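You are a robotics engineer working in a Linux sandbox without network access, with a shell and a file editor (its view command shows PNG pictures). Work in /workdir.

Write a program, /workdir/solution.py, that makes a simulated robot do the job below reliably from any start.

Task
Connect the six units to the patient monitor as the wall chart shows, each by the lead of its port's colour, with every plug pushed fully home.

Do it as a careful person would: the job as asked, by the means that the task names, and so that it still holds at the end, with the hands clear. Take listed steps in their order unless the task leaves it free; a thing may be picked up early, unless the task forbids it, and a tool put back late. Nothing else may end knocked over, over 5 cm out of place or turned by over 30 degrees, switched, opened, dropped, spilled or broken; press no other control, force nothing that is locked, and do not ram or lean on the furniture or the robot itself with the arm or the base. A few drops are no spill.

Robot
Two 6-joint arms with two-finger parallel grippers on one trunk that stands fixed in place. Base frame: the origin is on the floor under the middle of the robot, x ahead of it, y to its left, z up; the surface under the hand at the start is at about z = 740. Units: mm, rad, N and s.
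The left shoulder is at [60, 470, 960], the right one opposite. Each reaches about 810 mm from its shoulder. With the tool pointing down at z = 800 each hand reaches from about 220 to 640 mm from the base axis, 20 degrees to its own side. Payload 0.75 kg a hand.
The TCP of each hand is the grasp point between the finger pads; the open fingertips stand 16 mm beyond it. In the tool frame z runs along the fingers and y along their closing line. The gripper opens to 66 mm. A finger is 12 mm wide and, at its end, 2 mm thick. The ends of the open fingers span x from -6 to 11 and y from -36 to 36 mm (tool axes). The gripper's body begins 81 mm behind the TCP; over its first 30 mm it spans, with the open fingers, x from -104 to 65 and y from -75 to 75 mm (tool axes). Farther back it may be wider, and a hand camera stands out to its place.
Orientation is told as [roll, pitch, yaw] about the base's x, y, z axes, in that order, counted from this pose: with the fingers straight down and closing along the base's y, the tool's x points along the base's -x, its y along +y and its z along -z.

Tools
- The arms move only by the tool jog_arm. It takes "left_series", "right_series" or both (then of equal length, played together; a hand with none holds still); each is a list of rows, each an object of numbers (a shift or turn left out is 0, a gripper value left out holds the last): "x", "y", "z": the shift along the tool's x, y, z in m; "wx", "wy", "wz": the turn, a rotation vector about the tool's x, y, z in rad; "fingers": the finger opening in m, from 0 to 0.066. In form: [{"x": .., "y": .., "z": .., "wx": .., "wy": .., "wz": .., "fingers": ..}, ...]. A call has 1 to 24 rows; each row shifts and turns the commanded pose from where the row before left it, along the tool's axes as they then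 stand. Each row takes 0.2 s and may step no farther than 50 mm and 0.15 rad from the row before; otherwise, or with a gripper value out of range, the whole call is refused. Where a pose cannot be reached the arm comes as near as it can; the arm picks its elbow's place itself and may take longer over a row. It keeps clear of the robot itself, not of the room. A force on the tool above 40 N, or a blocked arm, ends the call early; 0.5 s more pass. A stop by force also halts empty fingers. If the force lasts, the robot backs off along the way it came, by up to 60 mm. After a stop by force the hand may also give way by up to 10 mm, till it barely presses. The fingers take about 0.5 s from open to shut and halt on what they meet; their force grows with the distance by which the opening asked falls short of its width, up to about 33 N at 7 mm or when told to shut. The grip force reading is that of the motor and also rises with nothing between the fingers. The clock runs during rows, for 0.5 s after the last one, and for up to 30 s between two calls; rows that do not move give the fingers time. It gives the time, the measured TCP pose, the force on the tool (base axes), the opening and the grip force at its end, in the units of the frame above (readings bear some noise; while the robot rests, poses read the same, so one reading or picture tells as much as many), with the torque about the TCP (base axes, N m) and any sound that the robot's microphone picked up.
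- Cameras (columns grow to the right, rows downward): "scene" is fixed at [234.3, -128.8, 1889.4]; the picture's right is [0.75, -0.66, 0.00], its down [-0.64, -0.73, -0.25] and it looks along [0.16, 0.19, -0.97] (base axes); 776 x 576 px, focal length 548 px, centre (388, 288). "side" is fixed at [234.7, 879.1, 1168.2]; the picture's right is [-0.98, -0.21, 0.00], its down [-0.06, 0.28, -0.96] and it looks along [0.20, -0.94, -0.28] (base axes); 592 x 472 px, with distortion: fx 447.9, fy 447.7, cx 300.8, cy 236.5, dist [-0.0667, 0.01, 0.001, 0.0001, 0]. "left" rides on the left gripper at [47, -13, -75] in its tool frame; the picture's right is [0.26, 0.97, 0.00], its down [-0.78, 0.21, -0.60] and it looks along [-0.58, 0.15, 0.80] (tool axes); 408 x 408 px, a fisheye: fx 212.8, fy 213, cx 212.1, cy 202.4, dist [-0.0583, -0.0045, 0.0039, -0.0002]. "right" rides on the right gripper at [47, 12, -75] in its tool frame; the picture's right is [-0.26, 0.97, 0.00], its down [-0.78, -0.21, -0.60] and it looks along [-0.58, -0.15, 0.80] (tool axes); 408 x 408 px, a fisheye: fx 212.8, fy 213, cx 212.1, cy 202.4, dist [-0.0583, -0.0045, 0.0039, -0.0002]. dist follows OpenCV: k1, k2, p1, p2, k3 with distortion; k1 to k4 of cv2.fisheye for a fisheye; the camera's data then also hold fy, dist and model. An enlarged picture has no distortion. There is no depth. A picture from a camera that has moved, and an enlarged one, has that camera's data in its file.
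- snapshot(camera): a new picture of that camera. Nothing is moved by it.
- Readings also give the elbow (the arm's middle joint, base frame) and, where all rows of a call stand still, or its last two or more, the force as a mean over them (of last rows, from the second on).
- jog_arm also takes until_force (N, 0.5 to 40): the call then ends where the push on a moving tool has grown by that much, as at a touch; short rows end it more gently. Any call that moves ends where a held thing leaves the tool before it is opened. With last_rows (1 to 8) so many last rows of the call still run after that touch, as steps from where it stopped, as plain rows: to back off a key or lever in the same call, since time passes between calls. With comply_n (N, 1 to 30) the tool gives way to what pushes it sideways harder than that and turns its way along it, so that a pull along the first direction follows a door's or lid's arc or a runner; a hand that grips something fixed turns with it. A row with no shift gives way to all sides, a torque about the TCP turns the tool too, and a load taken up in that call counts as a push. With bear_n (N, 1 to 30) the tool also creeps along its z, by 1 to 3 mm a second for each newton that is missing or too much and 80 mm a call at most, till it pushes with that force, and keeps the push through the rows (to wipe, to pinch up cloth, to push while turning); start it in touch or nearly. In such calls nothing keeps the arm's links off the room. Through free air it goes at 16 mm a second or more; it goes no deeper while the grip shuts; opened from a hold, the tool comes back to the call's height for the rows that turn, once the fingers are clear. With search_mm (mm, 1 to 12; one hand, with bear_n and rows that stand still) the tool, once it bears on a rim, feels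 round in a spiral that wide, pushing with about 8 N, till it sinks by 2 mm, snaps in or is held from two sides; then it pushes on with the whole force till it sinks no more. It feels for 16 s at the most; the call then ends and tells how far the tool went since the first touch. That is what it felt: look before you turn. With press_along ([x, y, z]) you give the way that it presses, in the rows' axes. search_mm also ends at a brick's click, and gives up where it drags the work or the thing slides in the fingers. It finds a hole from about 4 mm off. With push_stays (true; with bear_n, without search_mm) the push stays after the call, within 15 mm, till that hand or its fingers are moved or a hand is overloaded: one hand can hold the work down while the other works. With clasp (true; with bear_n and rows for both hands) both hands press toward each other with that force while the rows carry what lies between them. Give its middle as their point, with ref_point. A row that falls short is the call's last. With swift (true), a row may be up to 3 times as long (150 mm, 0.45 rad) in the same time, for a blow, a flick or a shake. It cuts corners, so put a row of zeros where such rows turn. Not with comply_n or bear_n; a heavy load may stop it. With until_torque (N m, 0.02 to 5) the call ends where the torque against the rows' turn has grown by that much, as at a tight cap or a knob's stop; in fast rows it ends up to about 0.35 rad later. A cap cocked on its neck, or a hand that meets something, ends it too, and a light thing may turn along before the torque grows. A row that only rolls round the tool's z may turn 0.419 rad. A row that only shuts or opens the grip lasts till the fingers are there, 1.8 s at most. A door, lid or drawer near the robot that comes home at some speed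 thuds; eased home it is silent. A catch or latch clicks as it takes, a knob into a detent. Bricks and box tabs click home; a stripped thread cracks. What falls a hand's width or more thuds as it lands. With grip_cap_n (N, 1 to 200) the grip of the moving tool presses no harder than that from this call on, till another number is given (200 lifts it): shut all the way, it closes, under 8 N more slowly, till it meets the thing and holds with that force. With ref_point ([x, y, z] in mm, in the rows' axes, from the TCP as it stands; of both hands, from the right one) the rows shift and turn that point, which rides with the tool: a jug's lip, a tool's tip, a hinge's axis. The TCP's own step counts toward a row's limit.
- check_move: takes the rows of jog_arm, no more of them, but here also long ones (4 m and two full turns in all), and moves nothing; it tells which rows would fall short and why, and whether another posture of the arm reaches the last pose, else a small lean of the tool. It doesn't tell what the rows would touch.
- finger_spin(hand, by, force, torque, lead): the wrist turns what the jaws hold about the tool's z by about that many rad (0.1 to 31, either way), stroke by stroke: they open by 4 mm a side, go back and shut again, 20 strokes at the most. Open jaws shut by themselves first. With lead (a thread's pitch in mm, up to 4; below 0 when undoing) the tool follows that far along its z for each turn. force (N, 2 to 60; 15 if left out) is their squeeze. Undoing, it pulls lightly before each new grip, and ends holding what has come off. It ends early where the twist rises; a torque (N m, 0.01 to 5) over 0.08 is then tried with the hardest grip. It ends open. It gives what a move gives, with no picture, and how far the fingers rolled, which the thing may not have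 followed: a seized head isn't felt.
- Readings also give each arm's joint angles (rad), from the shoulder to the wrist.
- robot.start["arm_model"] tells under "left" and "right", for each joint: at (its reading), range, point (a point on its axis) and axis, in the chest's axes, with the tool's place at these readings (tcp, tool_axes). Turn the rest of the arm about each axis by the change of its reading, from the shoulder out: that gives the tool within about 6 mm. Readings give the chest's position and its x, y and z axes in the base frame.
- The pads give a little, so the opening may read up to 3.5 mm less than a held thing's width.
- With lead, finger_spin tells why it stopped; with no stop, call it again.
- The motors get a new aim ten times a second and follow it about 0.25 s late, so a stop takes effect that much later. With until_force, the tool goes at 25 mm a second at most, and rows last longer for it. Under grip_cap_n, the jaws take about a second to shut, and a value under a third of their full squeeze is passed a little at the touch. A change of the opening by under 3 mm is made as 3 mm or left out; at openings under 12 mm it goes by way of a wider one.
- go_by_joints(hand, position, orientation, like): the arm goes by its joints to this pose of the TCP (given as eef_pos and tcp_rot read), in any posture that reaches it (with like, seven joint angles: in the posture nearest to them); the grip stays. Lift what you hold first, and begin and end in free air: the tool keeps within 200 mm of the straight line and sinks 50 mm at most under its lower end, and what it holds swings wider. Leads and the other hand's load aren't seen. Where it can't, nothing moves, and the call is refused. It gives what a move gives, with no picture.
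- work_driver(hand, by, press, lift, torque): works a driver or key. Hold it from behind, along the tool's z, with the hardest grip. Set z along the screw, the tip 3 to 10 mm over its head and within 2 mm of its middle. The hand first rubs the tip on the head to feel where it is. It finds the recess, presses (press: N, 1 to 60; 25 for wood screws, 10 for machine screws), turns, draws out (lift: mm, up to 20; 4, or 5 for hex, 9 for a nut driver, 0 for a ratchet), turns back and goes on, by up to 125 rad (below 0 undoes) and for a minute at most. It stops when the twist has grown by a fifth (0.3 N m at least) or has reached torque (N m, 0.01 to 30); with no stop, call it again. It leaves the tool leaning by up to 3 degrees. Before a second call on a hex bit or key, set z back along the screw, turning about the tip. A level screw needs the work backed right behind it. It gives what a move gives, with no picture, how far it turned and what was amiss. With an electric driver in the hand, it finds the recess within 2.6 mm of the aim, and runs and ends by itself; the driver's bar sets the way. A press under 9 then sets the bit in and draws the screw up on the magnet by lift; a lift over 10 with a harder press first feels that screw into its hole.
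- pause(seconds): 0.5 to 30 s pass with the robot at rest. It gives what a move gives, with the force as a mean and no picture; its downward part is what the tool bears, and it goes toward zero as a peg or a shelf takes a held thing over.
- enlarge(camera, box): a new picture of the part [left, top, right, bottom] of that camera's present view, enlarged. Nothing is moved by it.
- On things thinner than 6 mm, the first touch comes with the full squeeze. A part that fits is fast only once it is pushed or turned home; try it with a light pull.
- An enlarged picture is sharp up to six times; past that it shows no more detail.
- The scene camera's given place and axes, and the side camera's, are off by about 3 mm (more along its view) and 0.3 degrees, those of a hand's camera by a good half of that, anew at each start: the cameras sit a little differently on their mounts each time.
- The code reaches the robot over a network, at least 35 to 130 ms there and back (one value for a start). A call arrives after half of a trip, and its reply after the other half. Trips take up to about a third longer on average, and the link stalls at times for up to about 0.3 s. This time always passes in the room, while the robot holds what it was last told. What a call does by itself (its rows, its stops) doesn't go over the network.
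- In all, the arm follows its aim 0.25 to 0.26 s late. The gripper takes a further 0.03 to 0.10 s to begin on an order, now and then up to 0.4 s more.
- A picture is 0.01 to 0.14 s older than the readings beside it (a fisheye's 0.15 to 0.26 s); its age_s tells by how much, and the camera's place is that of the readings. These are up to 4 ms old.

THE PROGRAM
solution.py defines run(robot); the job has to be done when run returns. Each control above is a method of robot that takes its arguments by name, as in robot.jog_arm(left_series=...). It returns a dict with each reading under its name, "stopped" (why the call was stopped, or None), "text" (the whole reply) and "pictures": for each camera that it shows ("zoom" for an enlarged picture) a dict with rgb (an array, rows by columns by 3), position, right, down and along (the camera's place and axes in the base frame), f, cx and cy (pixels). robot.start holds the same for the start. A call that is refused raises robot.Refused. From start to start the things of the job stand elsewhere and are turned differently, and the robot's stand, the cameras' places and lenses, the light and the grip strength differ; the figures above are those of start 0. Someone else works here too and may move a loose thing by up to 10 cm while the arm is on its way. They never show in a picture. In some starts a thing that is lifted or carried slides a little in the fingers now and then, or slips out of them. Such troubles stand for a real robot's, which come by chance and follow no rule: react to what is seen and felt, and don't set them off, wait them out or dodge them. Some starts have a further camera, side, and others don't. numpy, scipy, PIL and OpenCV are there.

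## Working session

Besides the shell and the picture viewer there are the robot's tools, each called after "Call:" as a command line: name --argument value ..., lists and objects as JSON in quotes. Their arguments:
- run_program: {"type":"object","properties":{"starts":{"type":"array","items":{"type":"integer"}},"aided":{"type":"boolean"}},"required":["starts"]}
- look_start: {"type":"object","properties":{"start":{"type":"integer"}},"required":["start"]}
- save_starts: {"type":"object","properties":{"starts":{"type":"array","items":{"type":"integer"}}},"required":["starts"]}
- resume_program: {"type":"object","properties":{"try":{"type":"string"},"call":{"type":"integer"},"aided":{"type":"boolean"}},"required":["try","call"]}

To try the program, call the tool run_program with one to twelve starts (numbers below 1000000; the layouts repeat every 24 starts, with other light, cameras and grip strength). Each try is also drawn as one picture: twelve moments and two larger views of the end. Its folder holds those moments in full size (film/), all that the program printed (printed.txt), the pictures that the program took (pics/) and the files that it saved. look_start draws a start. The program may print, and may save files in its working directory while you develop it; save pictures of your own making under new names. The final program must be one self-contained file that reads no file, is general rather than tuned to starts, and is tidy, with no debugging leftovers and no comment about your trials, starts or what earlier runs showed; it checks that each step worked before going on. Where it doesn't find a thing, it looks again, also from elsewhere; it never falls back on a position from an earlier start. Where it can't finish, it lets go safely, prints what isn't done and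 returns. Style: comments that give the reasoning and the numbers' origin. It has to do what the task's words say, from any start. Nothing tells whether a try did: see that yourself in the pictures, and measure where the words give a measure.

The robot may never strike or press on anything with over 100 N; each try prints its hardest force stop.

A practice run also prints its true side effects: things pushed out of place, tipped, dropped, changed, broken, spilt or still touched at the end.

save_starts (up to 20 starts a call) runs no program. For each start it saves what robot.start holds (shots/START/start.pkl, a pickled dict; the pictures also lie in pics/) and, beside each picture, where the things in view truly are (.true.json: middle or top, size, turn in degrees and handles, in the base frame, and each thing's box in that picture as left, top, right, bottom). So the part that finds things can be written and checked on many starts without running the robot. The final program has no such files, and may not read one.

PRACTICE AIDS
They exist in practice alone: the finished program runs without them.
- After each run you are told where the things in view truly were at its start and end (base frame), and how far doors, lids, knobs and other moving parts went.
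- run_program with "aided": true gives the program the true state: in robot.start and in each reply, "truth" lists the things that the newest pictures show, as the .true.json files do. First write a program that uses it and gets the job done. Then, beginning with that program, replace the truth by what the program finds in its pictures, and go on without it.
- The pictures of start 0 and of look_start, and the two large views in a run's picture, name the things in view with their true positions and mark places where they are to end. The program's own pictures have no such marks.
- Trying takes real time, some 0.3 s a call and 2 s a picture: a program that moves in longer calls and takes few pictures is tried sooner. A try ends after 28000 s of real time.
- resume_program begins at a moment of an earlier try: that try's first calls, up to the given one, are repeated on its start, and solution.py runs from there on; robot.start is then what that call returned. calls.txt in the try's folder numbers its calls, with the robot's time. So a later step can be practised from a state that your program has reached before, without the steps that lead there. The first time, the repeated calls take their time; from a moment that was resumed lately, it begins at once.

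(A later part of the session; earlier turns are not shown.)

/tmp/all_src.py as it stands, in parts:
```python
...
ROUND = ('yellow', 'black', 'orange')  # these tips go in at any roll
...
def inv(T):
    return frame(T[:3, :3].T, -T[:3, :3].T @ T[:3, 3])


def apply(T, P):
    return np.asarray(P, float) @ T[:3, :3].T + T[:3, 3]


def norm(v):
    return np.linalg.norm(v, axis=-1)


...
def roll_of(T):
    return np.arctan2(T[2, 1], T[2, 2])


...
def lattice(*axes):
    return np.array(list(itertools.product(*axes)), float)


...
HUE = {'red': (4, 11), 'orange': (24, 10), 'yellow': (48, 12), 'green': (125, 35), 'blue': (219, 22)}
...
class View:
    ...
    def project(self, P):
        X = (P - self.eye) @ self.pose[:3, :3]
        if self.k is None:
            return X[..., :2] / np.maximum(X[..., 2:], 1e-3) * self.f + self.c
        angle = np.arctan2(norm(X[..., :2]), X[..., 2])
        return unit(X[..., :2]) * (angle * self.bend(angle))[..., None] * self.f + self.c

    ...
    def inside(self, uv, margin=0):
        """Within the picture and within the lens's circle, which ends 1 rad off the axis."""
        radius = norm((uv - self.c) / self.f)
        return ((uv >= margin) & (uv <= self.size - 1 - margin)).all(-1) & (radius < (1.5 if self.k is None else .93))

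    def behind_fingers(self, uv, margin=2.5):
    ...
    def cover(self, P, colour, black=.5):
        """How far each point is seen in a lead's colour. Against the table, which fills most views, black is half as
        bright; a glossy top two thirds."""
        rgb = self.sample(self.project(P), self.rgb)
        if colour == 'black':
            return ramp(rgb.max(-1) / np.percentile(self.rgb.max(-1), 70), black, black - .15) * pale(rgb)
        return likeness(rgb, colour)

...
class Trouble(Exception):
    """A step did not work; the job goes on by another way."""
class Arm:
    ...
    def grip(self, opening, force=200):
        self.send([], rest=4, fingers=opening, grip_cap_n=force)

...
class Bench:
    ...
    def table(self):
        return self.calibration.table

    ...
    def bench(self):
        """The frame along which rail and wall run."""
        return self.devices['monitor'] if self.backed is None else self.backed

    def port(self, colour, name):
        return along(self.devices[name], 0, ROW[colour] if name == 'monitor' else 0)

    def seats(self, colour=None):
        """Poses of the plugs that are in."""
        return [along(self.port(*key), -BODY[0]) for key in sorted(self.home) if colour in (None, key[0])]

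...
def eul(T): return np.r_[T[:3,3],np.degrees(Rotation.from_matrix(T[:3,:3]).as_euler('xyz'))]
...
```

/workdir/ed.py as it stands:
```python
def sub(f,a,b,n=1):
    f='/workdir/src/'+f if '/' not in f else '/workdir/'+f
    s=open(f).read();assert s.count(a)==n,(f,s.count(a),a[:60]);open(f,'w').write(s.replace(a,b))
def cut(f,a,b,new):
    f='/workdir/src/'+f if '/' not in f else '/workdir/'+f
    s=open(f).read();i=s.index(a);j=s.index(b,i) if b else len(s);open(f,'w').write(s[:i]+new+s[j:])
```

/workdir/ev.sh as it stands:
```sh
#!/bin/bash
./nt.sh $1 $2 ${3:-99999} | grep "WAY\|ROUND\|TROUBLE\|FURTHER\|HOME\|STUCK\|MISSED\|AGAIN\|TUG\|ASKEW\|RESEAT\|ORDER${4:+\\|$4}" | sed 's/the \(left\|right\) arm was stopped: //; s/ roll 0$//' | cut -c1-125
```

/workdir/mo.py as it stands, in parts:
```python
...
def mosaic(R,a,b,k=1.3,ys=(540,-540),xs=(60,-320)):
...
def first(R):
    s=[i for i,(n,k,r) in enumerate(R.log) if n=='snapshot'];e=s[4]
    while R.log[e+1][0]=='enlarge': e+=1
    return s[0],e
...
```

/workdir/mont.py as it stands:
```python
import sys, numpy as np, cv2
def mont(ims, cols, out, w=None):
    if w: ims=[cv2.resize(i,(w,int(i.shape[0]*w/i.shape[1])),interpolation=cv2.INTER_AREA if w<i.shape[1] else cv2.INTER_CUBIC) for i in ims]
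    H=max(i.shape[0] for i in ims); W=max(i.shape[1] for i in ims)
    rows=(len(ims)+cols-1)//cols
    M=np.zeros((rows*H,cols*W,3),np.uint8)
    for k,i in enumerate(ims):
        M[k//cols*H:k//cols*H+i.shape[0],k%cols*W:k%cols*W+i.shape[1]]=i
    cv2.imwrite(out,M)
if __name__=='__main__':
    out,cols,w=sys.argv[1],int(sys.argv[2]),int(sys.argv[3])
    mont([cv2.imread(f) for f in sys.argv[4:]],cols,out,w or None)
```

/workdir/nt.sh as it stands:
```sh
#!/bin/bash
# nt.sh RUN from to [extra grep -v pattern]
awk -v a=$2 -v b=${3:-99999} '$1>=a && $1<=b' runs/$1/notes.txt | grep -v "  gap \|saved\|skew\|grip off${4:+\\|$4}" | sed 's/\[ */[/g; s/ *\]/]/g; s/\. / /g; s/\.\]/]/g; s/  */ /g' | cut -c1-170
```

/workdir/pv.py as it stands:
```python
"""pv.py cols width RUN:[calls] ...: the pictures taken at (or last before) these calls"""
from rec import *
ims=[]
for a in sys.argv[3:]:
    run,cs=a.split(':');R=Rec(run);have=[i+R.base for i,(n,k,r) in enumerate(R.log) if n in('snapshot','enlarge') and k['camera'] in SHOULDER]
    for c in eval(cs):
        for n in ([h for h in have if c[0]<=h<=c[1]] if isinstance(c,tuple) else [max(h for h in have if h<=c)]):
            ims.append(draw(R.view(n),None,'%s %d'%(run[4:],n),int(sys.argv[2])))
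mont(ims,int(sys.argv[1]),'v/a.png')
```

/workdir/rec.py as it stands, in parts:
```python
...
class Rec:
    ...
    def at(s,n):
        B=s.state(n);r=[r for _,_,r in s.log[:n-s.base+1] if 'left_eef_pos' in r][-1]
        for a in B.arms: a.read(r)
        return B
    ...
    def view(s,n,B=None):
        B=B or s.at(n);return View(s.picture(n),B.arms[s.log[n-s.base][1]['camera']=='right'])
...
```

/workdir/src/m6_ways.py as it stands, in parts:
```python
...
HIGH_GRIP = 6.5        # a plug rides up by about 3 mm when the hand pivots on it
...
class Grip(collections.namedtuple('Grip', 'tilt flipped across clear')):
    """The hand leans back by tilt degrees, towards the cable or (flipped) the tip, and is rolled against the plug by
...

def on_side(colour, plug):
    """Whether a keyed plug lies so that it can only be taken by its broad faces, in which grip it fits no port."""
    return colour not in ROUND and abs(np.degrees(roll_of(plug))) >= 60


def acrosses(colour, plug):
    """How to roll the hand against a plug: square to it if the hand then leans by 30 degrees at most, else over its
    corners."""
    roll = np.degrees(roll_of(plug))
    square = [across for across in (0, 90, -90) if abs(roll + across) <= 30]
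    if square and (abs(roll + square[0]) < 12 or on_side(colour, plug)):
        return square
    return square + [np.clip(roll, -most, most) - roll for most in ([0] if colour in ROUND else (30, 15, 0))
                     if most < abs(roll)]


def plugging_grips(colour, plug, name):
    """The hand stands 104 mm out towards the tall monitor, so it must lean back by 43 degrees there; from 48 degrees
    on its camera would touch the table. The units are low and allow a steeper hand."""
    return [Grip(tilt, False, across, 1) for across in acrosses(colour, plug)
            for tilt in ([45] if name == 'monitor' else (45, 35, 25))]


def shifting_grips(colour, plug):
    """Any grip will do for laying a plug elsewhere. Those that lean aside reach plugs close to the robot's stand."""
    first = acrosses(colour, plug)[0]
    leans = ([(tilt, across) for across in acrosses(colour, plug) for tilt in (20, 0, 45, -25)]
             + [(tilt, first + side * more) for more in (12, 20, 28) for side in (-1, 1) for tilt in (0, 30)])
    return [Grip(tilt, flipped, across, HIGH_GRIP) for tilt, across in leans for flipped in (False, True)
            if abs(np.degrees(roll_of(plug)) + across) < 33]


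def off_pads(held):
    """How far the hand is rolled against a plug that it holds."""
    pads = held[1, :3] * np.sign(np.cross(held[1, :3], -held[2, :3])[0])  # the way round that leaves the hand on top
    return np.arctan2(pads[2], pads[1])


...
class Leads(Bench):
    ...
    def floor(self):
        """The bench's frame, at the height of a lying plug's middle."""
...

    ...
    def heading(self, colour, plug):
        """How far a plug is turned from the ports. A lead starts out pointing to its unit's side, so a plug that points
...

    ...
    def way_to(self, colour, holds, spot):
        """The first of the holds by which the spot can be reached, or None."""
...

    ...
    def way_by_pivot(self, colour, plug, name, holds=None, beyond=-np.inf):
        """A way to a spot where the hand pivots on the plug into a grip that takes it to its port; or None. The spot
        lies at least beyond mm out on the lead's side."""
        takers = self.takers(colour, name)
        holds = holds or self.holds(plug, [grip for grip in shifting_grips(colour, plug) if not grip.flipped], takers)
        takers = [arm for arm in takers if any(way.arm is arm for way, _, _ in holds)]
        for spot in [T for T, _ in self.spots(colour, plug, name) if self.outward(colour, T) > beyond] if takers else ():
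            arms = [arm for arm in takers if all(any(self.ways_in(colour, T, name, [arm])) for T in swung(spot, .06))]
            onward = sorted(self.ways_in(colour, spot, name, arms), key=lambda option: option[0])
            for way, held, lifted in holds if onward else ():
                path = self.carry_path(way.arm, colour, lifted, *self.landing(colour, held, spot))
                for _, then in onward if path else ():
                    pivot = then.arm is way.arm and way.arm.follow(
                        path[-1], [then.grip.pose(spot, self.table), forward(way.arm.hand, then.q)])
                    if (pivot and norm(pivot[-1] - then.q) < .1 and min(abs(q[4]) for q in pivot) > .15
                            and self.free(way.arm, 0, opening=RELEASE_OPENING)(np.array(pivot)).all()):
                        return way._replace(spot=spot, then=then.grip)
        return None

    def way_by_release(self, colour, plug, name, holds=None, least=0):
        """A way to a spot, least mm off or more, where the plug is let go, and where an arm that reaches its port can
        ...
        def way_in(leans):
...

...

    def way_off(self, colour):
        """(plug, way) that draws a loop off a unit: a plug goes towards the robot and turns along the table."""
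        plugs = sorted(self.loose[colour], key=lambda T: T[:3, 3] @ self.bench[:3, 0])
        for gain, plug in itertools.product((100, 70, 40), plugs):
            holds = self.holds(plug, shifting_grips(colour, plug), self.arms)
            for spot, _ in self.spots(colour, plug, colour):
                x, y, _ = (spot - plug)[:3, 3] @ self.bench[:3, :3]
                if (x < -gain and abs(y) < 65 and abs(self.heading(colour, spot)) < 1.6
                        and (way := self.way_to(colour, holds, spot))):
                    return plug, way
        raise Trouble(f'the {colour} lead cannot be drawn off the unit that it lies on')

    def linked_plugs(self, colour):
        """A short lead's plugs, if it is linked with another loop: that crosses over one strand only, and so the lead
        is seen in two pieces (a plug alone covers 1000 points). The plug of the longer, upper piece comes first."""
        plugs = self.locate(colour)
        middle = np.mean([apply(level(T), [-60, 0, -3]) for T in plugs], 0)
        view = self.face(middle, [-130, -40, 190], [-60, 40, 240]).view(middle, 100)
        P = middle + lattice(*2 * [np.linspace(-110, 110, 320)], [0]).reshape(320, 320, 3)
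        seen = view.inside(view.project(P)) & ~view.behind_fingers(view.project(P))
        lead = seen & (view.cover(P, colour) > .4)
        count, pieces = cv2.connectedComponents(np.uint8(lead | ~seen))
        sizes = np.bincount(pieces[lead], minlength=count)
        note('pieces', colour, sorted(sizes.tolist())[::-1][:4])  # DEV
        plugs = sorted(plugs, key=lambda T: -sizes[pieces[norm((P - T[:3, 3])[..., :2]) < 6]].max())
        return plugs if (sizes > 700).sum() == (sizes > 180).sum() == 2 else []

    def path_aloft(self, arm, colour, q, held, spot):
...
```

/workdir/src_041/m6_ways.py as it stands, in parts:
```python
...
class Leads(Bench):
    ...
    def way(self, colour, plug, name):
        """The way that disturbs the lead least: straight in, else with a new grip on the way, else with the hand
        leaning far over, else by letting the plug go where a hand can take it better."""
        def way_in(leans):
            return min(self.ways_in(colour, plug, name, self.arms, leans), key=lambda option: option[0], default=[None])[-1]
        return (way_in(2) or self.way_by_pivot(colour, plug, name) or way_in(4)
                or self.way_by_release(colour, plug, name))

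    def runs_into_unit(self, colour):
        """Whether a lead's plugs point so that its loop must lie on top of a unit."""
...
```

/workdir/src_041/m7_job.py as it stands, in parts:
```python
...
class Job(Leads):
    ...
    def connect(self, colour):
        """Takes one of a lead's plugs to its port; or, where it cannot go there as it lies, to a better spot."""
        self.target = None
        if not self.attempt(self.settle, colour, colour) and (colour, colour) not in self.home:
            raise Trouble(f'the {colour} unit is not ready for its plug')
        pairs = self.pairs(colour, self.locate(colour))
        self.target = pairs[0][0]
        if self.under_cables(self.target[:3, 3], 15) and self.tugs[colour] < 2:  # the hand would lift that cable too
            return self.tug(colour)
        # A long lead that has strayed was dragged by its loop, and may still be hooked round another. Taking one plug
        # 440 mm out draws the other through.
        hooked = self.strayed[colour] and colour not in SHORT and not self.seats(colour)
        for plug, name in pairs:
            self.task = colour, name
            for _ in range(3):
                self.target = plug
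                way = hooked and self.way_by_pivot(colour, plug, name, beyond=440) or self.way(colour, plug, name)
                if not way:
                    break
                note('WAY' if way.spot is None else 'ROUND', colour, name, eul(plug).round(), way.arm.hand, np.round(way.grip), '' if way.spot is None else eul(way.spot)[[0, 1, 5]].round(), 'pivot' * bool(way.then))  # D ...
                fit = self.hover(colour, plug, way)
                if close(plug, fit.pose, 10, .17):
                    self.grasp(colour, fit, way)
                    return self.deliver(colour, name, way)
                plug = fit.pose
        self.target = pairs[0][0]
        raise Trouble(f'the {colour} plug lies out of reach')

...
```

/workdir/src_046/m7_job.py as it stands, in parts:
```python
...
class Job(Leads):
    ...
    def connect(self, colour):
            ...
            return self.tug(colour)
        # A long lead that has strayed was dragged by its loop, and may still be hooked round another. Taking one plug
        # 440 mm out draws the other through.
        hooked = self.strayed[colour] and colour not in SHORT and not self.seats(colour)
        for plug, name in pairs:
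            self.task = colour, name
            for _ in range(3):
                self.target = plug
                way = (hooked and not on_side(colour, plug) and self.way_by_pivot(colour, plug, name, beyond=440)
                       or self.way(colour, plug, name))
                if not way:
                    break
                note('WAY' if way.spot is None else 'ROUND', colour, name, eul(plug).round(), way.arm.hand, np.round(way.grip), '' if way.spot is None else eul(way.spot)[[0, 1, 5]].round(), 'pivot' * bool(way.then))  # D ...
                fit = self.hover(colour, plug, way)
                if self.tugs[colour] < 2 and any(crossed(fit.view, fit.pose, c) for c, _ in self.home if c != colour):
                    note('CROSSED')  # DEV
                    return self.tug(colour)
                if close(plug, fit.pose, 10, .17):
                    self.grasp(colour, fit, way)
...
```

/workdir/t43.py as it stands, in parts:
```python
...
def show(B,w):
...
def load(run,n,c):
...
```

View /workdir/v/a.png

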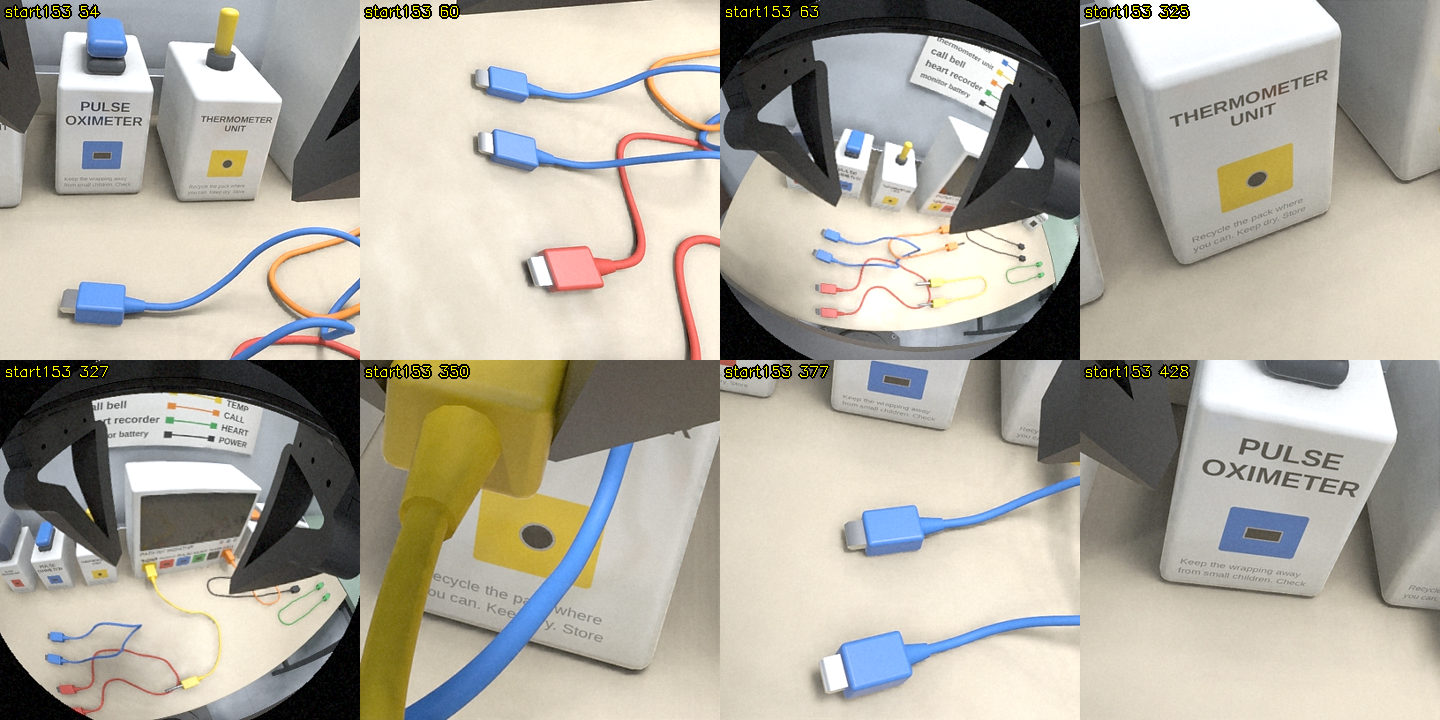

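```bash
cd /workdir && export OMP_NUM_THREADS=1; cat > t64.py <<'E'
from rec import *
def hanging(B,view,colour,name,other):
    P=apply(B.port(colour,name),lattice([0],np.r_[-40:41],np.r_[-14:41]).reshape(81,-1,3))
    seen=view.inside(view.project(P))&~view.behind_fingers(view.project(P))&(norm((P-B.port(other,'monitor')[:3,3])[...,:2])>22)
    return cv2.erode(np.float32(view.cover(P,other)*seen),np.ones((4,4))).sum()
out=[]
for d in sorted(glob.glob('runs/'+sys.argv[1])):
    R=Rec(d[5:])
    if not glob.glob(d+'/pics/*.png'): continue
    for n in sorted(R.states):
        if not any(l.startswith('%d port'%n) for l in R.notes): continue
        B=R.at(n)
        if B.busy.held is None: continue
        c,name=B.task;v=R.view(n,B)
        s={o:hanging(B,v,c,name,o) for o in HUE if o!=c and not B.seats(o)}
        if s and max(s.values())>5: o=max(s,key=s.get);out.append((int(s[o]),d[5:],n,c,name,o))
for x in sorted(out)[::-1][:25]: print(x)
E
(python3 t64.py '046*' > /tmp/a1 &  python3 t64.py '04[23]*' > /tmp/a2; wait); cat /tmp/a1; echo; cat /tmp/a2
```

```text
(81, '046_start167', 710, 'blue', 'monitor', 'red')
(78, '046_start161', 301, 'orange', 'orange', 'blue')
(45, '046_start153', 350, 'yellow', 'yellow', 'blue')

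(810, '043_start134', 351, 'yellow', 'monitor', 'green')
(522, '043_start129', 240, 'orange', 'monitor', 'blue')
```

```bash
cd /workdir && export OMP_NUM_THREADS=1; python3 t64.py '04[01]*'; python3 pv.py 5 300 046_start167:[710] 046_start161:[301] 046_start153:[350] 043_start134:[351] 043_start129:[240] 046_start167:[709] 046_start161:[300] 046_start153:[349] 043_start134:[350] 043_start129:[239]; ./ev.sh 046_start161 240 780 | cut -c1-110
```

```text
(527, '041_start81', 277, 'orange', 'monitor', 'blue')
(473, '040_start57', 236, 'orange', 'monitor', 'blue')
(64, '040_start71', 648, 'blue', 'monitor', 'red')
(52, '041_start95', 662, 'blue', 'monitor', 'red')
(46, '041_start78', 762, 'green', 'monitor', 'blue')
241 ORDER ('orange', 'yellow', 'blue', 'red', 'green', 'black')
250 WAY orange monitor [445 -195 745 -1 1 0] right [45 0 0 1] 
282 HOME orange monitor [31.2 -0 -0.6]
290 WAY orange orange [351 -336 748 4 4 -83] right [45 0 0 1] 
322 HOME orange orange [31.5 -2.1 -1.5]
333 WAY yellow yellow [273 -164 742 -4 -1 112] right [45 0 0 1] 
362 STUCK yellow yellow [20.3 1.5 -1.7] roll 30
382 AGAIN yel/yel stuck
402 AGAIN yel/yel home
419 ROUND yellow monitor [452 147 746 2 -2 93] left [20 0 0 6] [423 149 73] pivot
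451 MISSED yellow monitor [2.6 -0.4 1.1]
478 HOME yellow monitor [30.6 1 -0.5]
500 ROUND blue blue [348 -187 745 1 -0 145] right [20 0 0 6] [344 85 105] 
529 ROUND blue blue [346 73 745 2 1 114] left [0 0 0 6] [405 368 74] pivot
563 HOME blue blue [12.3 0.4 -1.1]
578 TROUBLE the blue plug lies out of reach
591 TROUBLE the blue plug lies out of reach
608 TUG blue [276 27 746 90 -1 164] [329 7 745 0 0 150] left [20 1 0 2] [432 38 745 0 0 150]
634 WAY blue monitor [401 99 741 -22 18 107] right [45 0 0 1] 
638 WAY blue monitor [397 97 749 -22 5 110] right [45 0 0 1] 
663 HOME blue monitor [10.1 0.1 -0.5]
672 ROUND red monitor [497 363 744 2 -0 64] left [20 0 0 6] [367 -46 -56] 
701 ROUND red monitor [367 -42 745 2 1 -66] right [20 0 0 6] [391 -105 -66] pivot
736 HOME red monitor [10.3 -0 -0.9]
746 WAY red red [432 323 744 3 -2 74] left [25 0 0 1] 
770 HOME red red [11 2.2 -1.4]
779 WAY green monitor [368 -593 740 2 -6 -74] right [45 0 0 1] 
```

View /workdir/v/a.png

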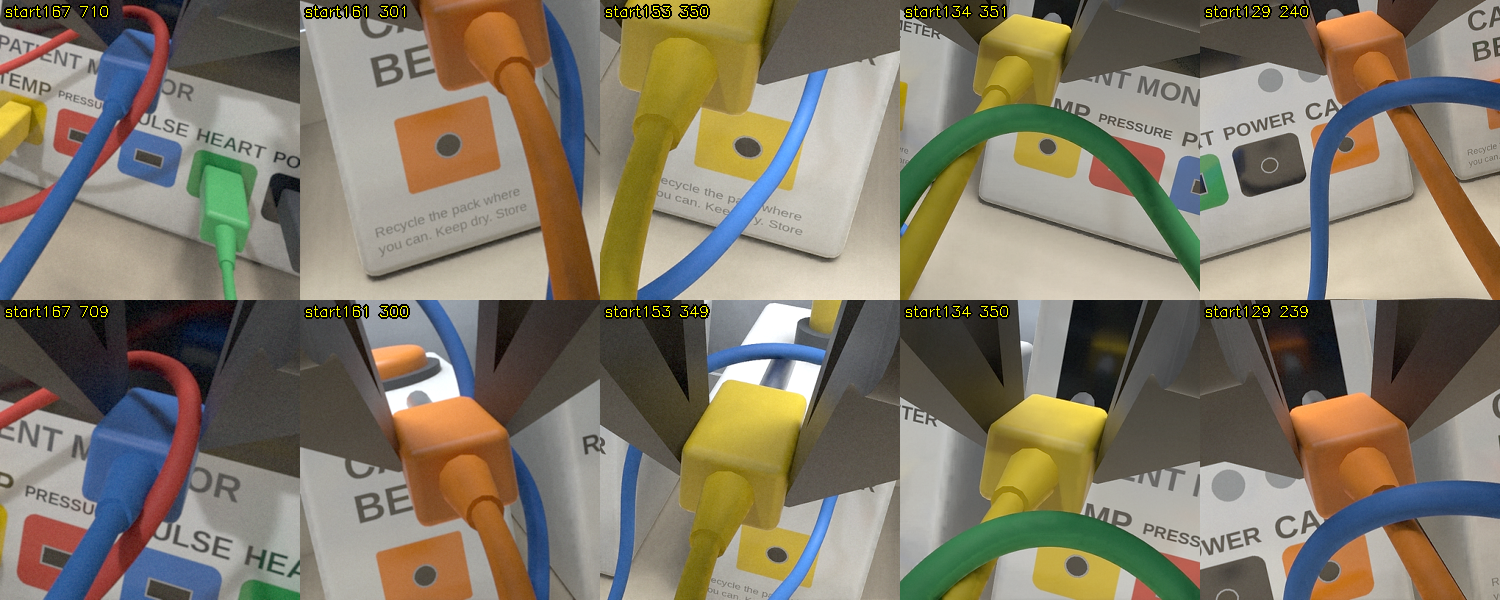

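```bash
cd /workdir && export OMP_NUM_THREADS=1; python3 - <<'E'
from mo import *
R=Rec('046_start161');ims=[mosaic(R,*first(R),1.,(250,-450)),mosaic(R,283,292,1.,(250,-450)),mosaic(R,483,500,1.,(250,-450))]
R=Rec('046_start153');ims+=[mosaic(R,325,335,1.,(450,-250))]
mont(ims,2,'v/b.png')
E
python3 pv.py 5 280 046_start161:[292,294] 046_start153:[346] 041_start78:[762] 046_start161:[282]; python3 -c "
import cv2,numpy as np
a=cv2.imread('v/a.png');b=cv2.imread('v/b.png');w=min(a.shape[1],b.shape[1]);cv2.imwrite('v/a.png',np.vstack([b[:,:w],a[:,:w]]))"; ./ev.sh 046_start161 0 250 'pieces\|harm'
```

```text
80 ROUND green off [395 -608 745 -2 0 -125] right [20 0 0 6] [276 -596 -85]
102 pieces yellow [5409, 0, 0, 0]
112 pieces orange [2640, 2523, 72, 15]
114 ROUND orange aloft [419 -62 743 -4 -1 -104] right [20 1 0 6] [350 -327 -91]
241 harm {'yel>ora': 5.6, 'red>blu': 2.0, 'gre>bla': 3.7, 'bla>gre': 6.8, 'gre>ora': 2.0, 'bla>ora': 2.1}
241 ORDER ('orange', 'yellow', 'blue', 'red', 'green', 'black')
250 WAY orange monitor [445 -195 745 -1 1 0] right [45 0 0 1] 
```

View /workdir/v/a.png

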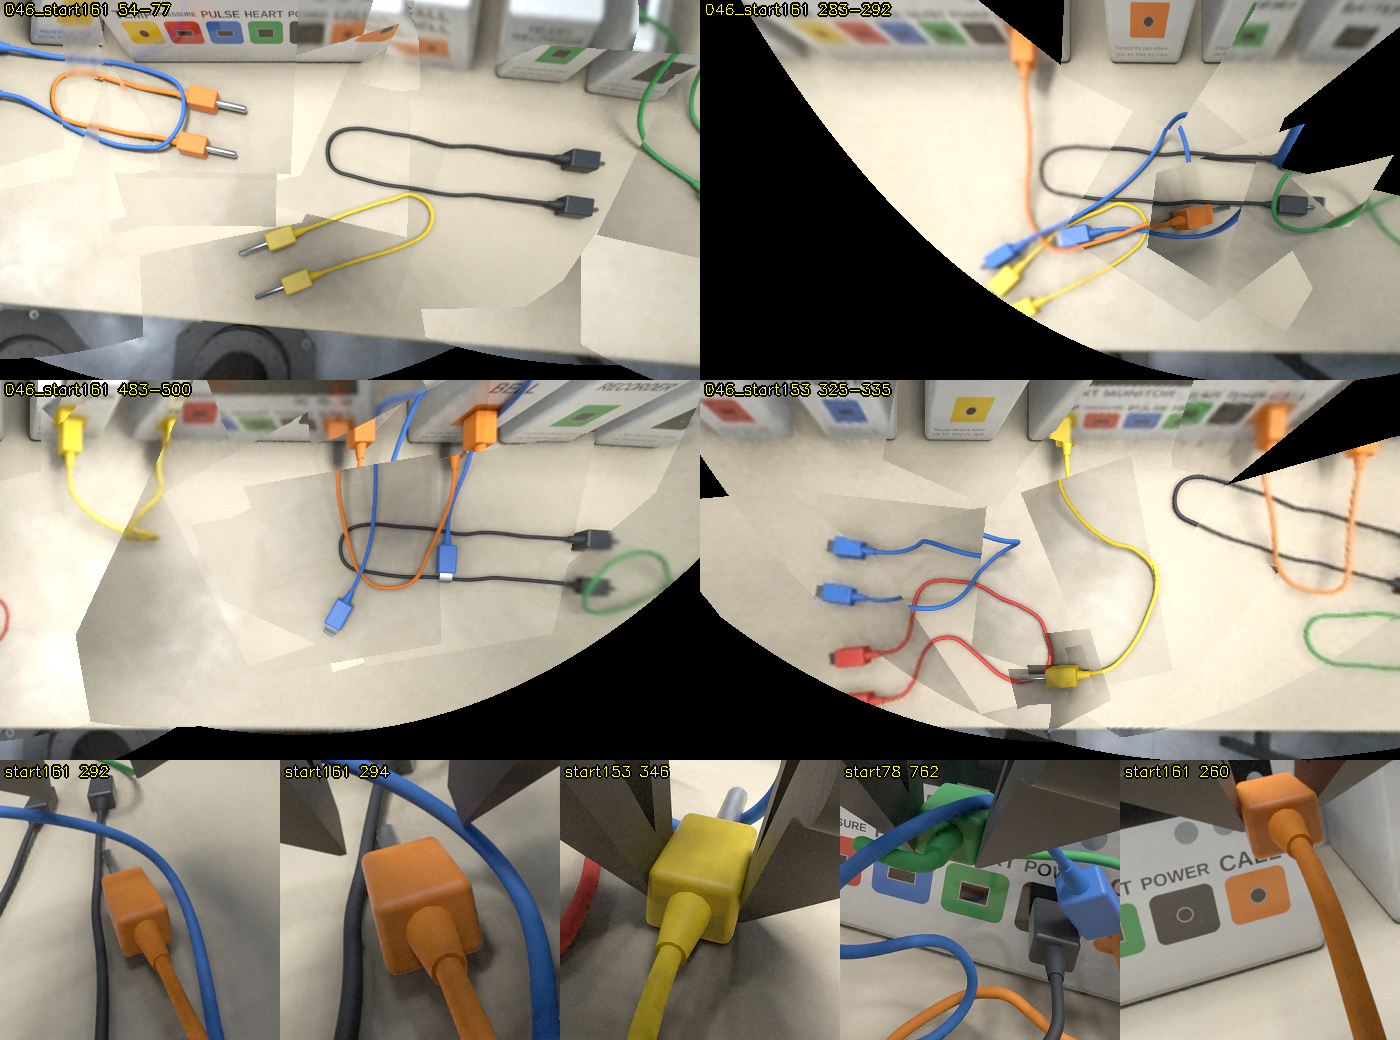

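```bash
cd /workdir && export OMP_NUM_THREADS=1; python3 pv.py 4 370 046_start161:[112,116,118] 046_start161:[130]; for r in 045_start17 043_start137 041_start89; do echo == $r; ./ev.sh $r 0 840 pieces | grep "orange\|blue" | cut -c1-110; done; ./nt.sh 045_start17 0 | grep "fit blue"
```

```text
== 045_start17
79 pieces orange [2289, 1436, 1369, 15]
81 ROUND orange aloft [416 -63 749 2 2 -103] right [20 0 0 6] [330 -337 -91]
95 pieces orange [3002, 1555, 1543, 0]
97 ROUND orange aloft [419 -62 741 -5 1 -103] right [20 1 0 6] [330 -337 -91]
== 043_start137
203 ORDER ('orange', 'yellow', 'blue', 'red', 'black', 'green')
214 ROUND orange orange [418 -62 744 -5 2 -103] right [0 0 0 6] [386 -89 -103] pivot
257 HOME orange orange [32.5 0 -2.3]
265 ROUND orange monitor [429 -192 750 92 13 47] right [20 0 -90 6] [402 -159 67] pivot
292 WAY orange monitor [406 -162 746 2 1 67] right [45 0 0 1] 
332 HOME orange monitor [31.6 0.1 -0.8]
501 ROUND blue monitor [521 149 745 1 -1 83] left [0 0 -28 6] [435 -54 43] 
508 TROUBLE the fingers shut on 0 mm, not on the blue plug alone
525 ROUND blue monitor [521 148 752 1 -2 86] left [0 0 -28 6] [435 -54 46] 
551 WAY blue monitor [441 -46 745 1 -0 48] right [45 0 0 1] 
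559 TROUBLE the fingers shut on 19 mm, not on the blue plug alone
575 ROUND blue monitor [442 -42 741 5 2 48] right [30 0 -12 6] [469 -75 28] pivot
609 HOME blue monitor [10 0.1 -0.7]
635 TUG blue [442 17 745 3 2 42] [407 -12 746 0 0 30] right [20 0 0 2] [392 -171 746 0 0 30]
683 ROUND blue blue [454 -57 741 -1 -6 46] left [0 0 -20 6] [438 95 66] pivot
718 HOME blue blue [11 0.4 -1]
== 041_start89
201 ORDER ('orange', 'yellow', 'blue', 'red', 'black', 'green')
208 ROUND orange orange [419 -62 742 -0 0 -103] right [0 0 0 6] [386 -89 -103] pivot
248 HOME orange orange [31.3 -1 -0.3]
256 WAY orange monitor [451 -199 744 2 1 36] right [45 0 0 1] 
284 HOME orange monitor [30.7 0.4 -0.4]
572 ROUND blue monitor [518 144 745 1 -1 68] left [0 0 -28 6] [389 96 68] 
604 TUG blue [449 97 744 2 0 61] [425 55 745 0 0 50] right [20 0 0 2] [419 -5 745 0 0 50]
626 ROUND blue monitor [442 35 745 2 -1 55] right [20 0 0 6] [434 -55 15] pivot
660 HOME blue monitor [10.1 -0.3 -0.2]
669 ROUND blue blue [411 7 745 3 2 90] left [0 0 0 6] [387 69 90] pivot
702 HOME blue blue [9.2 0.6 -0.8]
55 fit blue 111 0.97 [476, 155, 744, 1, 2, 80]
55 fit blue 99 0.90 [520, 148, 745, -1, -1, 83]
```

View /workdir/v/a.png

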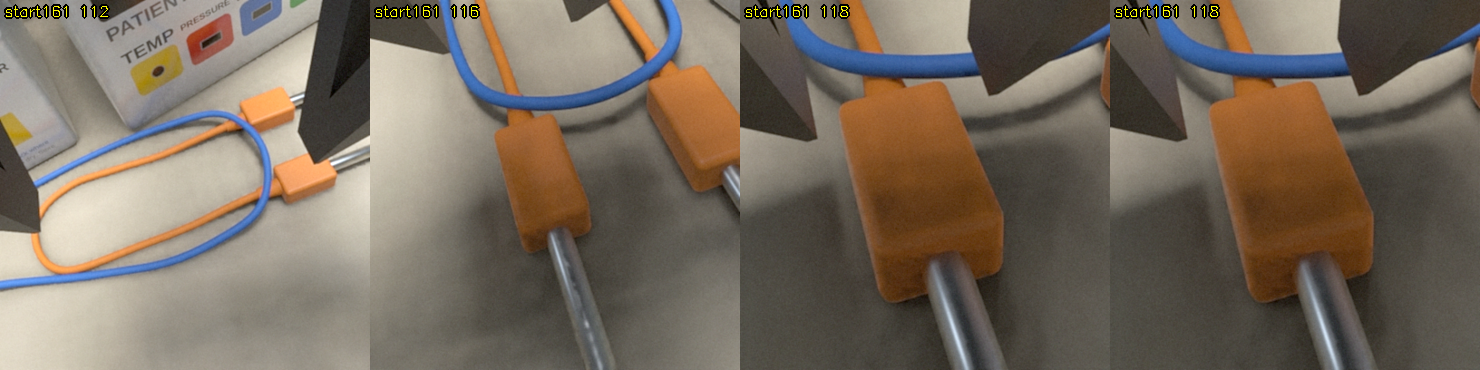

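```bash
cd /workdir && export OMP_NUM_THREADS=1; cat ed.py; python3 - <<'E'
from ed import *
f='m6_ways.py'
cut(f,'def on_side(','def off_pads(','''def on_side(colour, plug):
    """Whether a keyed plug leaves a fingertip no room under its narrow face; held by the broad ones it fits no port."""
    return colour not in ROUND and abs(np.degrees(roll_of(plug))) >= 73


def acrosses(colour, plug, to_port):
    """How to roll the hand against a plug: square to it if the hand then leans by 30 degrees at most, else over its
    corners. A keyed plug that is to go on to its port is taken short of its diagonal, which lies at 35 degrees."""
    roll = np.degrees(roll_of(plug))
    options = [across for across in (0, 90, -90) if abs(roll + across) <= 30]
    if not options or abs(roll + options[0]) >= 12:
        leans = [0] if colour in ROUND else (45, 38, 30, 15, 0)[2 * (abs(roll) < 45):]
        options += [np.copysign(lean, roll) - roll for lean in leans if lean < abs(roll)]
    return [across for across in options if abs(across) < 28 or colour in ROUND or not to_port]


def plugging_grips(colour, plug, name):
    """The hand stands 104 mm out towards the tall monitor, so it must lean back by 43 degrees there; from 48 degrees
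    on its camera would touch the table. The units are low and allow a steeper hand."""
    return [Grip(tilt, False, across, 1) for across in acrosses(colour, plug, True)
            for tilt in ([45] if name == 'monitor' else (45, 35, 25))]


def shifting_grips(colour, plug, to_port=False):
    """Any grip will do for laying a plug elsewhere. Those that lean aside reach plugs close to the robot's stand."""
    options = acrosses(colour, plug, to_port)
    aside = [first + more for first in options[:1] for more in (-12, 12, -20, 20, -28, 28)
             if abs(np.degrees(roll_of(plug)) + first + more) < 33 and (colour in ROUND or abs(first + more) < 29 or not to_port)]
    leans = [*itertools.product(options, (20, 0, 45, -25)), *itertools.product(aside, (0, 30))]
    return [Grip(tilt, flipped, across, HIGH_GRIP) for across, tilt in leans for flipped in (False, True)[:2 - to_port]]


''')
sub(f,"self.holds(plug, [grip for grip in shifting_grips(colour, plug) if not grip.flipped], takers)","self.holds(plug, shifting_grips(colour, plug, True), takers)")
cut(f,'    def way_off(','    def linked_plugs(','''    def way_off(self, colour):
        """(plug, way) that draws a loop off a unit: the nearer plug goes towards the robot and turns along the table.
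        None if there is no room for that; the loop then slips off when the unit is backed up."""
        plug = min(self.loose[colour], key=lambda T: T[:3, 3] @ self.bench[:3, 0])
        holds, spots = self.holds(plug, shifting_grips(colour, plug), self.arms), self.spots(colour, plug, colour)
        for gain, (spot, _) in itertools.product((100, 70, 40), spots):
            x, y, _ = (spot - plug)[:3, 3] @ self.bench[:3, :3]
            if (x < -gain and abs(y) < 65 and abs(self.heading(colour, spot)) < 1.6
                    and (way := self.way_to(colour, holds, spot))):
                return plug, way
        raise Trouble(f'the {colour} lead cannot be drawn off the unit that it lies on')

''')
sub(f,'''turns along the table.
        None if there is no room for that; the loop then slips off when the unit is backed up."""''','''turns along the table."""''')
sub(f,'''        plugs = sorted(plugs, key=lambda T: -sizes[pieces[norm((P - T[:3, 3])[..., :2]) < 6]].max())
        return plugs if (sizes > 700).sum() == (sizes > 180).sum() == 2 else []
''','''        own = [sizes[pieces[norm((P - T[:3, 3])[..., :2]) < 6]].max(initial=0) for T in plugs]
        linked = (sizes > 700).sum() == (sizes > 180).sum() == 2 and len(set(own)) == len(own)
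        return [plugs[i] for i in np.argsort(own)[::-1]] * int(linked)
''')
sub(f,"is seen in two pieces (a plug alone covers 1000 points). The plug of the longer, upper piece comes first.","is seen in two pieces, each with a plug (of 1000 points). The plug of the longer, upper piece comes first.")
E
grep -n "def way(" -A14 src/m6_ways.py; python3 - <<'E'
from t43 import *
for run,n in (('046_start150',73),('043_start126',73),('042_start102',72)):
    R,B=load(run,n,'green');F=inv(B.floor())
    try: p,w=B.way_off('green');print(eul(F@p).round(),show(B,w),eul(w.spot).round())
    except Trouble as t: print(t,[eul(F@p).round() for p in B.loose['green']])
E
python3 t43.py "[('046_start157',n,'green') for n in (429,457,481,509,554,600,630,938)]+[('046_start153',n,'blue') for n in (1298,1369,1405)]+[('046_start150',441,'green')]"
```

```text
def sub(f,a,b,n=1):
    f='/workdir/src/'+f if '/' not in f else '/workdir/'+f
    s=open(f).read();assert s.count(a)==n,(f,s.count(a),a[:60]);open(f,'w').write(s.replace(a,b))
def cut(f,a,b,new):
    f='/workdir/src/'+f if '/' not in f else '/workdir/'+f
    s=open(f).read();i=s.index(a);j=s.index(b,i) if b else len(s);open(f,'w').write(s[:i]+new+s[j:])
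380:    def way(self, colour, plug, name):
381-        """The way that disturbs the lead least: straight in, else with a new grip on the way, else with the hand
382-        leaning far over, else by letting the plug go where a hand can take it better. One that keeps rolling onto its
383-        side is taken ever farther, so that its lead falls into another shape."""
384-        def way_in(leans):
385-            return min(self.ways_in(colour, plug, name, self.arms, leans), key=lambda option: option[0], default=[None])[-1]
386-
387-        if on_side(colour, plug):
388-            way = self.way_by_release(colour, plug, name, least=min(40 + 40 * self.rounds[colour], 160))
389-        else:
390-            way = way_in(2) or self.way_by_pivot(colour, plug, name) or way_in(4)
391-        return way or self.way_by_release(colour, plug, name, least=40)
392-
393-    def runs_into_unit(self, colour):
394-        """Whether a lead's plugs point so that its loop must lie on top of a unit."""
[-117. -477.   -0.   -4.    1. -113.] ('right', [20, 1, 0, 6], [-207, -477, -73], 'RELEASE') [ 267. -369.  747.    0.    0.  -75.]
[-117. -477.   -0.   -3.    0. -113.] ('right', [20, 1, 0, 6], [-207, -477, -73], 'RELEASE') [ 267. -369.  747.    0.    0.  -75.]
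[-117. -477.    1.   -4.    1. -113.] ('right', [20, 1, 0, 6], [-207, -477, -73], 'RELEASE') [ 267. -369.  747.    0.    0.  -75.]
046_start157 429 green hooked FalseTraceback (most recent call last):
  File "/workdir/t43.py", line 20, in <module>
    t=time.time();w=hooked and B.way_by_pivot(c,plug,name,beyond=440) or B.way(c,plug,name)
                                                                         ~~~~~^^^^^^^^^^^^^
  File "/tmp/all_src.py", line 1741, in way
    way = way_in(2) or self.way_by_pivot(colour, plug, name) or way_in(4)
          ~~~~~~^^^
  File "/tmp/all_src.py", line 1736, in way_in
    return min(self.ways_in(colour, plug, name, self.arms, leans), key=lambda option: option[0], default=[None])[-1]
           ~~~^^^^^^^^^^^^^^^^^^^^^^^^^^^^^^^^^^^^^^^^^^^^^^^^^^^^^^^^^^^^^^^^^^^^^^^^^^^^^^^^^^^^^^^^^^^^^^^^^^
  File "/tmp/all_src.py", line 1635, in ways_in
    + 5 * acrosses(colour, plug).index(way.grip.across)), way
          ~~~~~~~~^^^^^^^^^^^^^^
TypeError: acrosses() missing 1 required positional argument: 'to_port'
```

```bash
cd /workdir && export OMP_NUM_THREADS=1; python3 - <<'E'
from ed import *
f='m6_ways.py'
cut(f,'def on_side(','def acrosses(','')
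sub(f,'''    corners. A keyed plug that is to go on to its port is taken short of its diagonal, which lies at 35 degrees."""''',
'''    corners. A keyed plug fits no port if held by its broad faces, onto which it rolls from 35 degrees on."""''')
sub(f,"acrosses(colour, plug).index","acrosses(colour, plug, True).index")
sub(f,'''        if on_side(colour, plug):
            way = self.way_by_release(colour, plug, name, least=min(40 + 40 * self.rounds[colour], 160))
        else:
            way = way_in(2) or self.way_by_pivot(colour, plug, name) or way_in(4)
        return way or self.way_by_release(colour, plug, name, least=40)
''','''        return (way_in(2) or self.way_by_pivot(colour, plug, name) or way_in(4)
                or self.way_by_release(colour, plug, name, least=min(40 + 40 * self.rounds[colour], 160))
                or self.way_by_release(colour, plug, name, least=40))
''')
f='m7_job.py'
sub(f,'''                way = (hooked and not on_side(colour, plug) and self.way_by_pivot(colour, plug, name, beyond=440)
                       or self.way(colour, plug, name))
''','''                way = hooked and self.way_by_pivot(colour, plug, name, beyond=440) or self.way(colour, plug, name)
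''')
E
grep -n on_side src/*; python3 t43.py "[('046_start157',n,'green') for n in (429,457,481,509,554,600,630,938)]+[('046_start153',n,'blue') for n in (1298,1369,1405)]+[('046_start150',441,'green')]"
```

```text
046_start157 429 green hooked False
   monitor [ -50. -454.  -27.]  ['left', 'right'] right [45, 0, 26, 1]   0s
   monitor [-225. -454.  -82.]  ['left', 'right'] right [45, 0, 3, 1]   0s
046_start157 457 green hooked False
   monitor [-99.  43.  98.]  ['left', 'right'] right [45, 0, 13, 1]   0s
   monitor [-213. -364.  -92.]  ['left', 'right'] right [45, 0, 0, 1]   0s
046_start157 481 green hooked False
   monitor [-95.  46. 102.]  ['left', 'right'] right [45, 0, 24, 1]   0s
   monitor [-212. -363.  -92.]  ['left', 'right'] right [45, 0, 0, 1]   0s
046_start157 509 green hooked False
   monitor [-160.  -48.   90.]  ['left', 'right'] right [45, 0, 20, 1]   0s
   monitor [-203. -362.  -69.]  ['left', 'right'] right [45, 0, 0, 1]   0s
046_start157 554 green hooked False
   monitor [ -91. -241.   22.]  ['left', 'right'] right [45, 0, 24, 1]   0s
   monitor [-201. -360.  -60.]  ['left', 'right'] right [45, 0, 0, 1]   0s
046_start157 600 green hooked False
   monitor [-140.   20.   92.]  ['left', 'right'] right [45, 0, 25, 1]   0s
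   monitor [-200. -361.  -60.]  ['left', 'right'] right [45, 0, 0, 1]   0s
046_start157 630 green hooked False
   monitor [-235. -125.   72.]  ['left', 'right'] right [-25, 0, 25, 6] [-230, -125, 72] pivot 2s
   monitor [-194. -354.  -34.]  ['left', 'right'] right [45, 0, 0, 1]   0s
046_start157 938 green hooked False
   monitor [-161.  -15.   70.]  ['left', 'right'] right [20, 0, 11, 6] [-161, -15, 70] pivot 2s
   monitor [-198. -342.  -62.]  ['left', 'right'] right [45, 0, 0, 1]   0s
046_start153 1298 blue hooked False
   blue [-165.    7.   37.]  ['left'] left [20, 1, -58, 6] [-225, 157, 77] RELEASE 1s
046_start153 1369 blue hooked False
   blue [-172.  -11.  -11.]  ['left'] right [45, 0, -9, 6] [-172, 169, 49] RELEASE 1s
046_start153 1405 blue hooked False
   blue [-172.   -9.  -13.]  ['left'] right [20, 0, -3, 6] [-202, 171, 27] RELEASE 1s
046_start150 441 green hooked False
   monitor [-103.  -41.   16.]  ['left'] left [45, 0, 6, 1]   0s
   monitor [-132. -163.  -52.]  ['left'] left [45, 0, 13, 1]   0s
```

```bash
cd /workdir && export OMP_NUM_THREADS=1; sed -n 1,60p src/m4_room.py
```

```text
from m3_arm import *

# ---------------------------------------------------------------- keeping clear
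def box(T, low, high, margin):
    """An obstacle: the box from low to high in the frame T, to be cleared by margin."""
    low, high = np.array(low, float), np.array(high, float)
    return inv(along(T, *(low + high) / 2)), (high - low) / 2, margin


def shell(low, high, spacing=24):
    """Points on the faces of a box."""
    grid = np.array(list(itertools.product(*(np.linspace(a, b, int((b - a) / spacing) + 2) for a, b in zip(low, high)))))
    return grid[(np.isclose(grid, low) | np.isclose(grid, high)).any(1)]


# The hand in the tool frame, from side views of it: sections through a finger (z, the two ends in x, thickness),
# and the finger rail, the motor, the camera, and the housing that stands out on the other side.
FINGER_SECTIONS = np.array([[16, 0, 10, 2], [0, -5, 13, 9], [-18, -12, 17, 17], [-37, -20, 24, 26], [-48, -27, 30, 29],
                            [-76, -20, 20, 29]], float)
HAND_POINTS = np.vstack([shell([-20, -79, -105], [20, 79, -75]), shell([-36, -32, -150], [33, 32, -90]),
                         shell([44, -25, -92], [66, 25, -72]),
                         [[x, y, z] for y in (-25, 0, 25)
                          for x, z in ((-102, -94), (-113, -116), (-73, -137), (-66, -112), (-84, -103), (-93, -128))]])
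ARM_RADIUS = 36.


def hand_points(opening):
    z = np.r_[16:-40:-9, -48, -62]
    near, far, thick = (np.interp(-z, -FINGER_SECTIONS[:, 0], column) for column in FINGER_SECTIONS[:, 1:].T)
    fingers = [np.c_[x, side * (opening / 2 + y), z] for x in (near, far) for y in (0 * thick, thick) for side in (-1, 1)]
    return np.vstack(fingers + [HAND_POINTS])


def clearance(arm, qs, boxes, opening, held=None, share=1):
    """For each posture, how many mm the arm (and a held plug's points) keeps beyond a share of the boxes' margins."""
    joints, _, R, tcp = links(arm.hand, np.atleast_2d(qs))
    local = hand_points(opening) if held is None else np.vstack([hand_points(opening), held])
    hand = local @ R.transpose(0, 2, 1) + tcp[:, None]
    elbow, wrist = joints[:, 2:3], joints[:, 3:4]
    limbs = np.hstack([elbow + np.linspace(0, 1, 8)[:, None] * (wrist - elbow), wrist + 35 * R[:, None, :, 2]])
    points = np.hstack([hand, limbs])
    radii = np.r_[np.zeros(len(local)), np.full(limbs.shape[1], ARM_RADIUS)]
    # The hand must also stay off its own upper arm.
    upper = elbow - SHOULDER[arm.hand]
    lever = hand - SHOULDER[arm.hand]
    foot = np.clip((lever * upper).sum(-1) / (UPPER @ UPPER), 0, 1)
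    least = norm(lever - foot[..., None] * upper).min(1) - 75
    middle = (points.min((0, 1)) + points.max((0, 1))) / 2
    extent = np.ptp(points, axis=(0, 1)) / 2 + ARM_RADIUS
    for into, half, margin in boxes:
        if (np.abs(apply(into, middle)) - np.abs(into[:3, :3]) @ extent - half).max() < margin + 30:
            beyond = np.abs(apply(into, points)) - half
            distance = norm(np.maximum(beyond, 0)) + np.minimum(beyond.max(-1), 0)
            least = np.minimum(least, (distance - radii).min(1) - share * margin)
    return np.minimum(least, 30)


def plan(start, goal, free, rng, tries=150):
    """A joint path from start to goal whose postures all pass free(); None if none is found.
```

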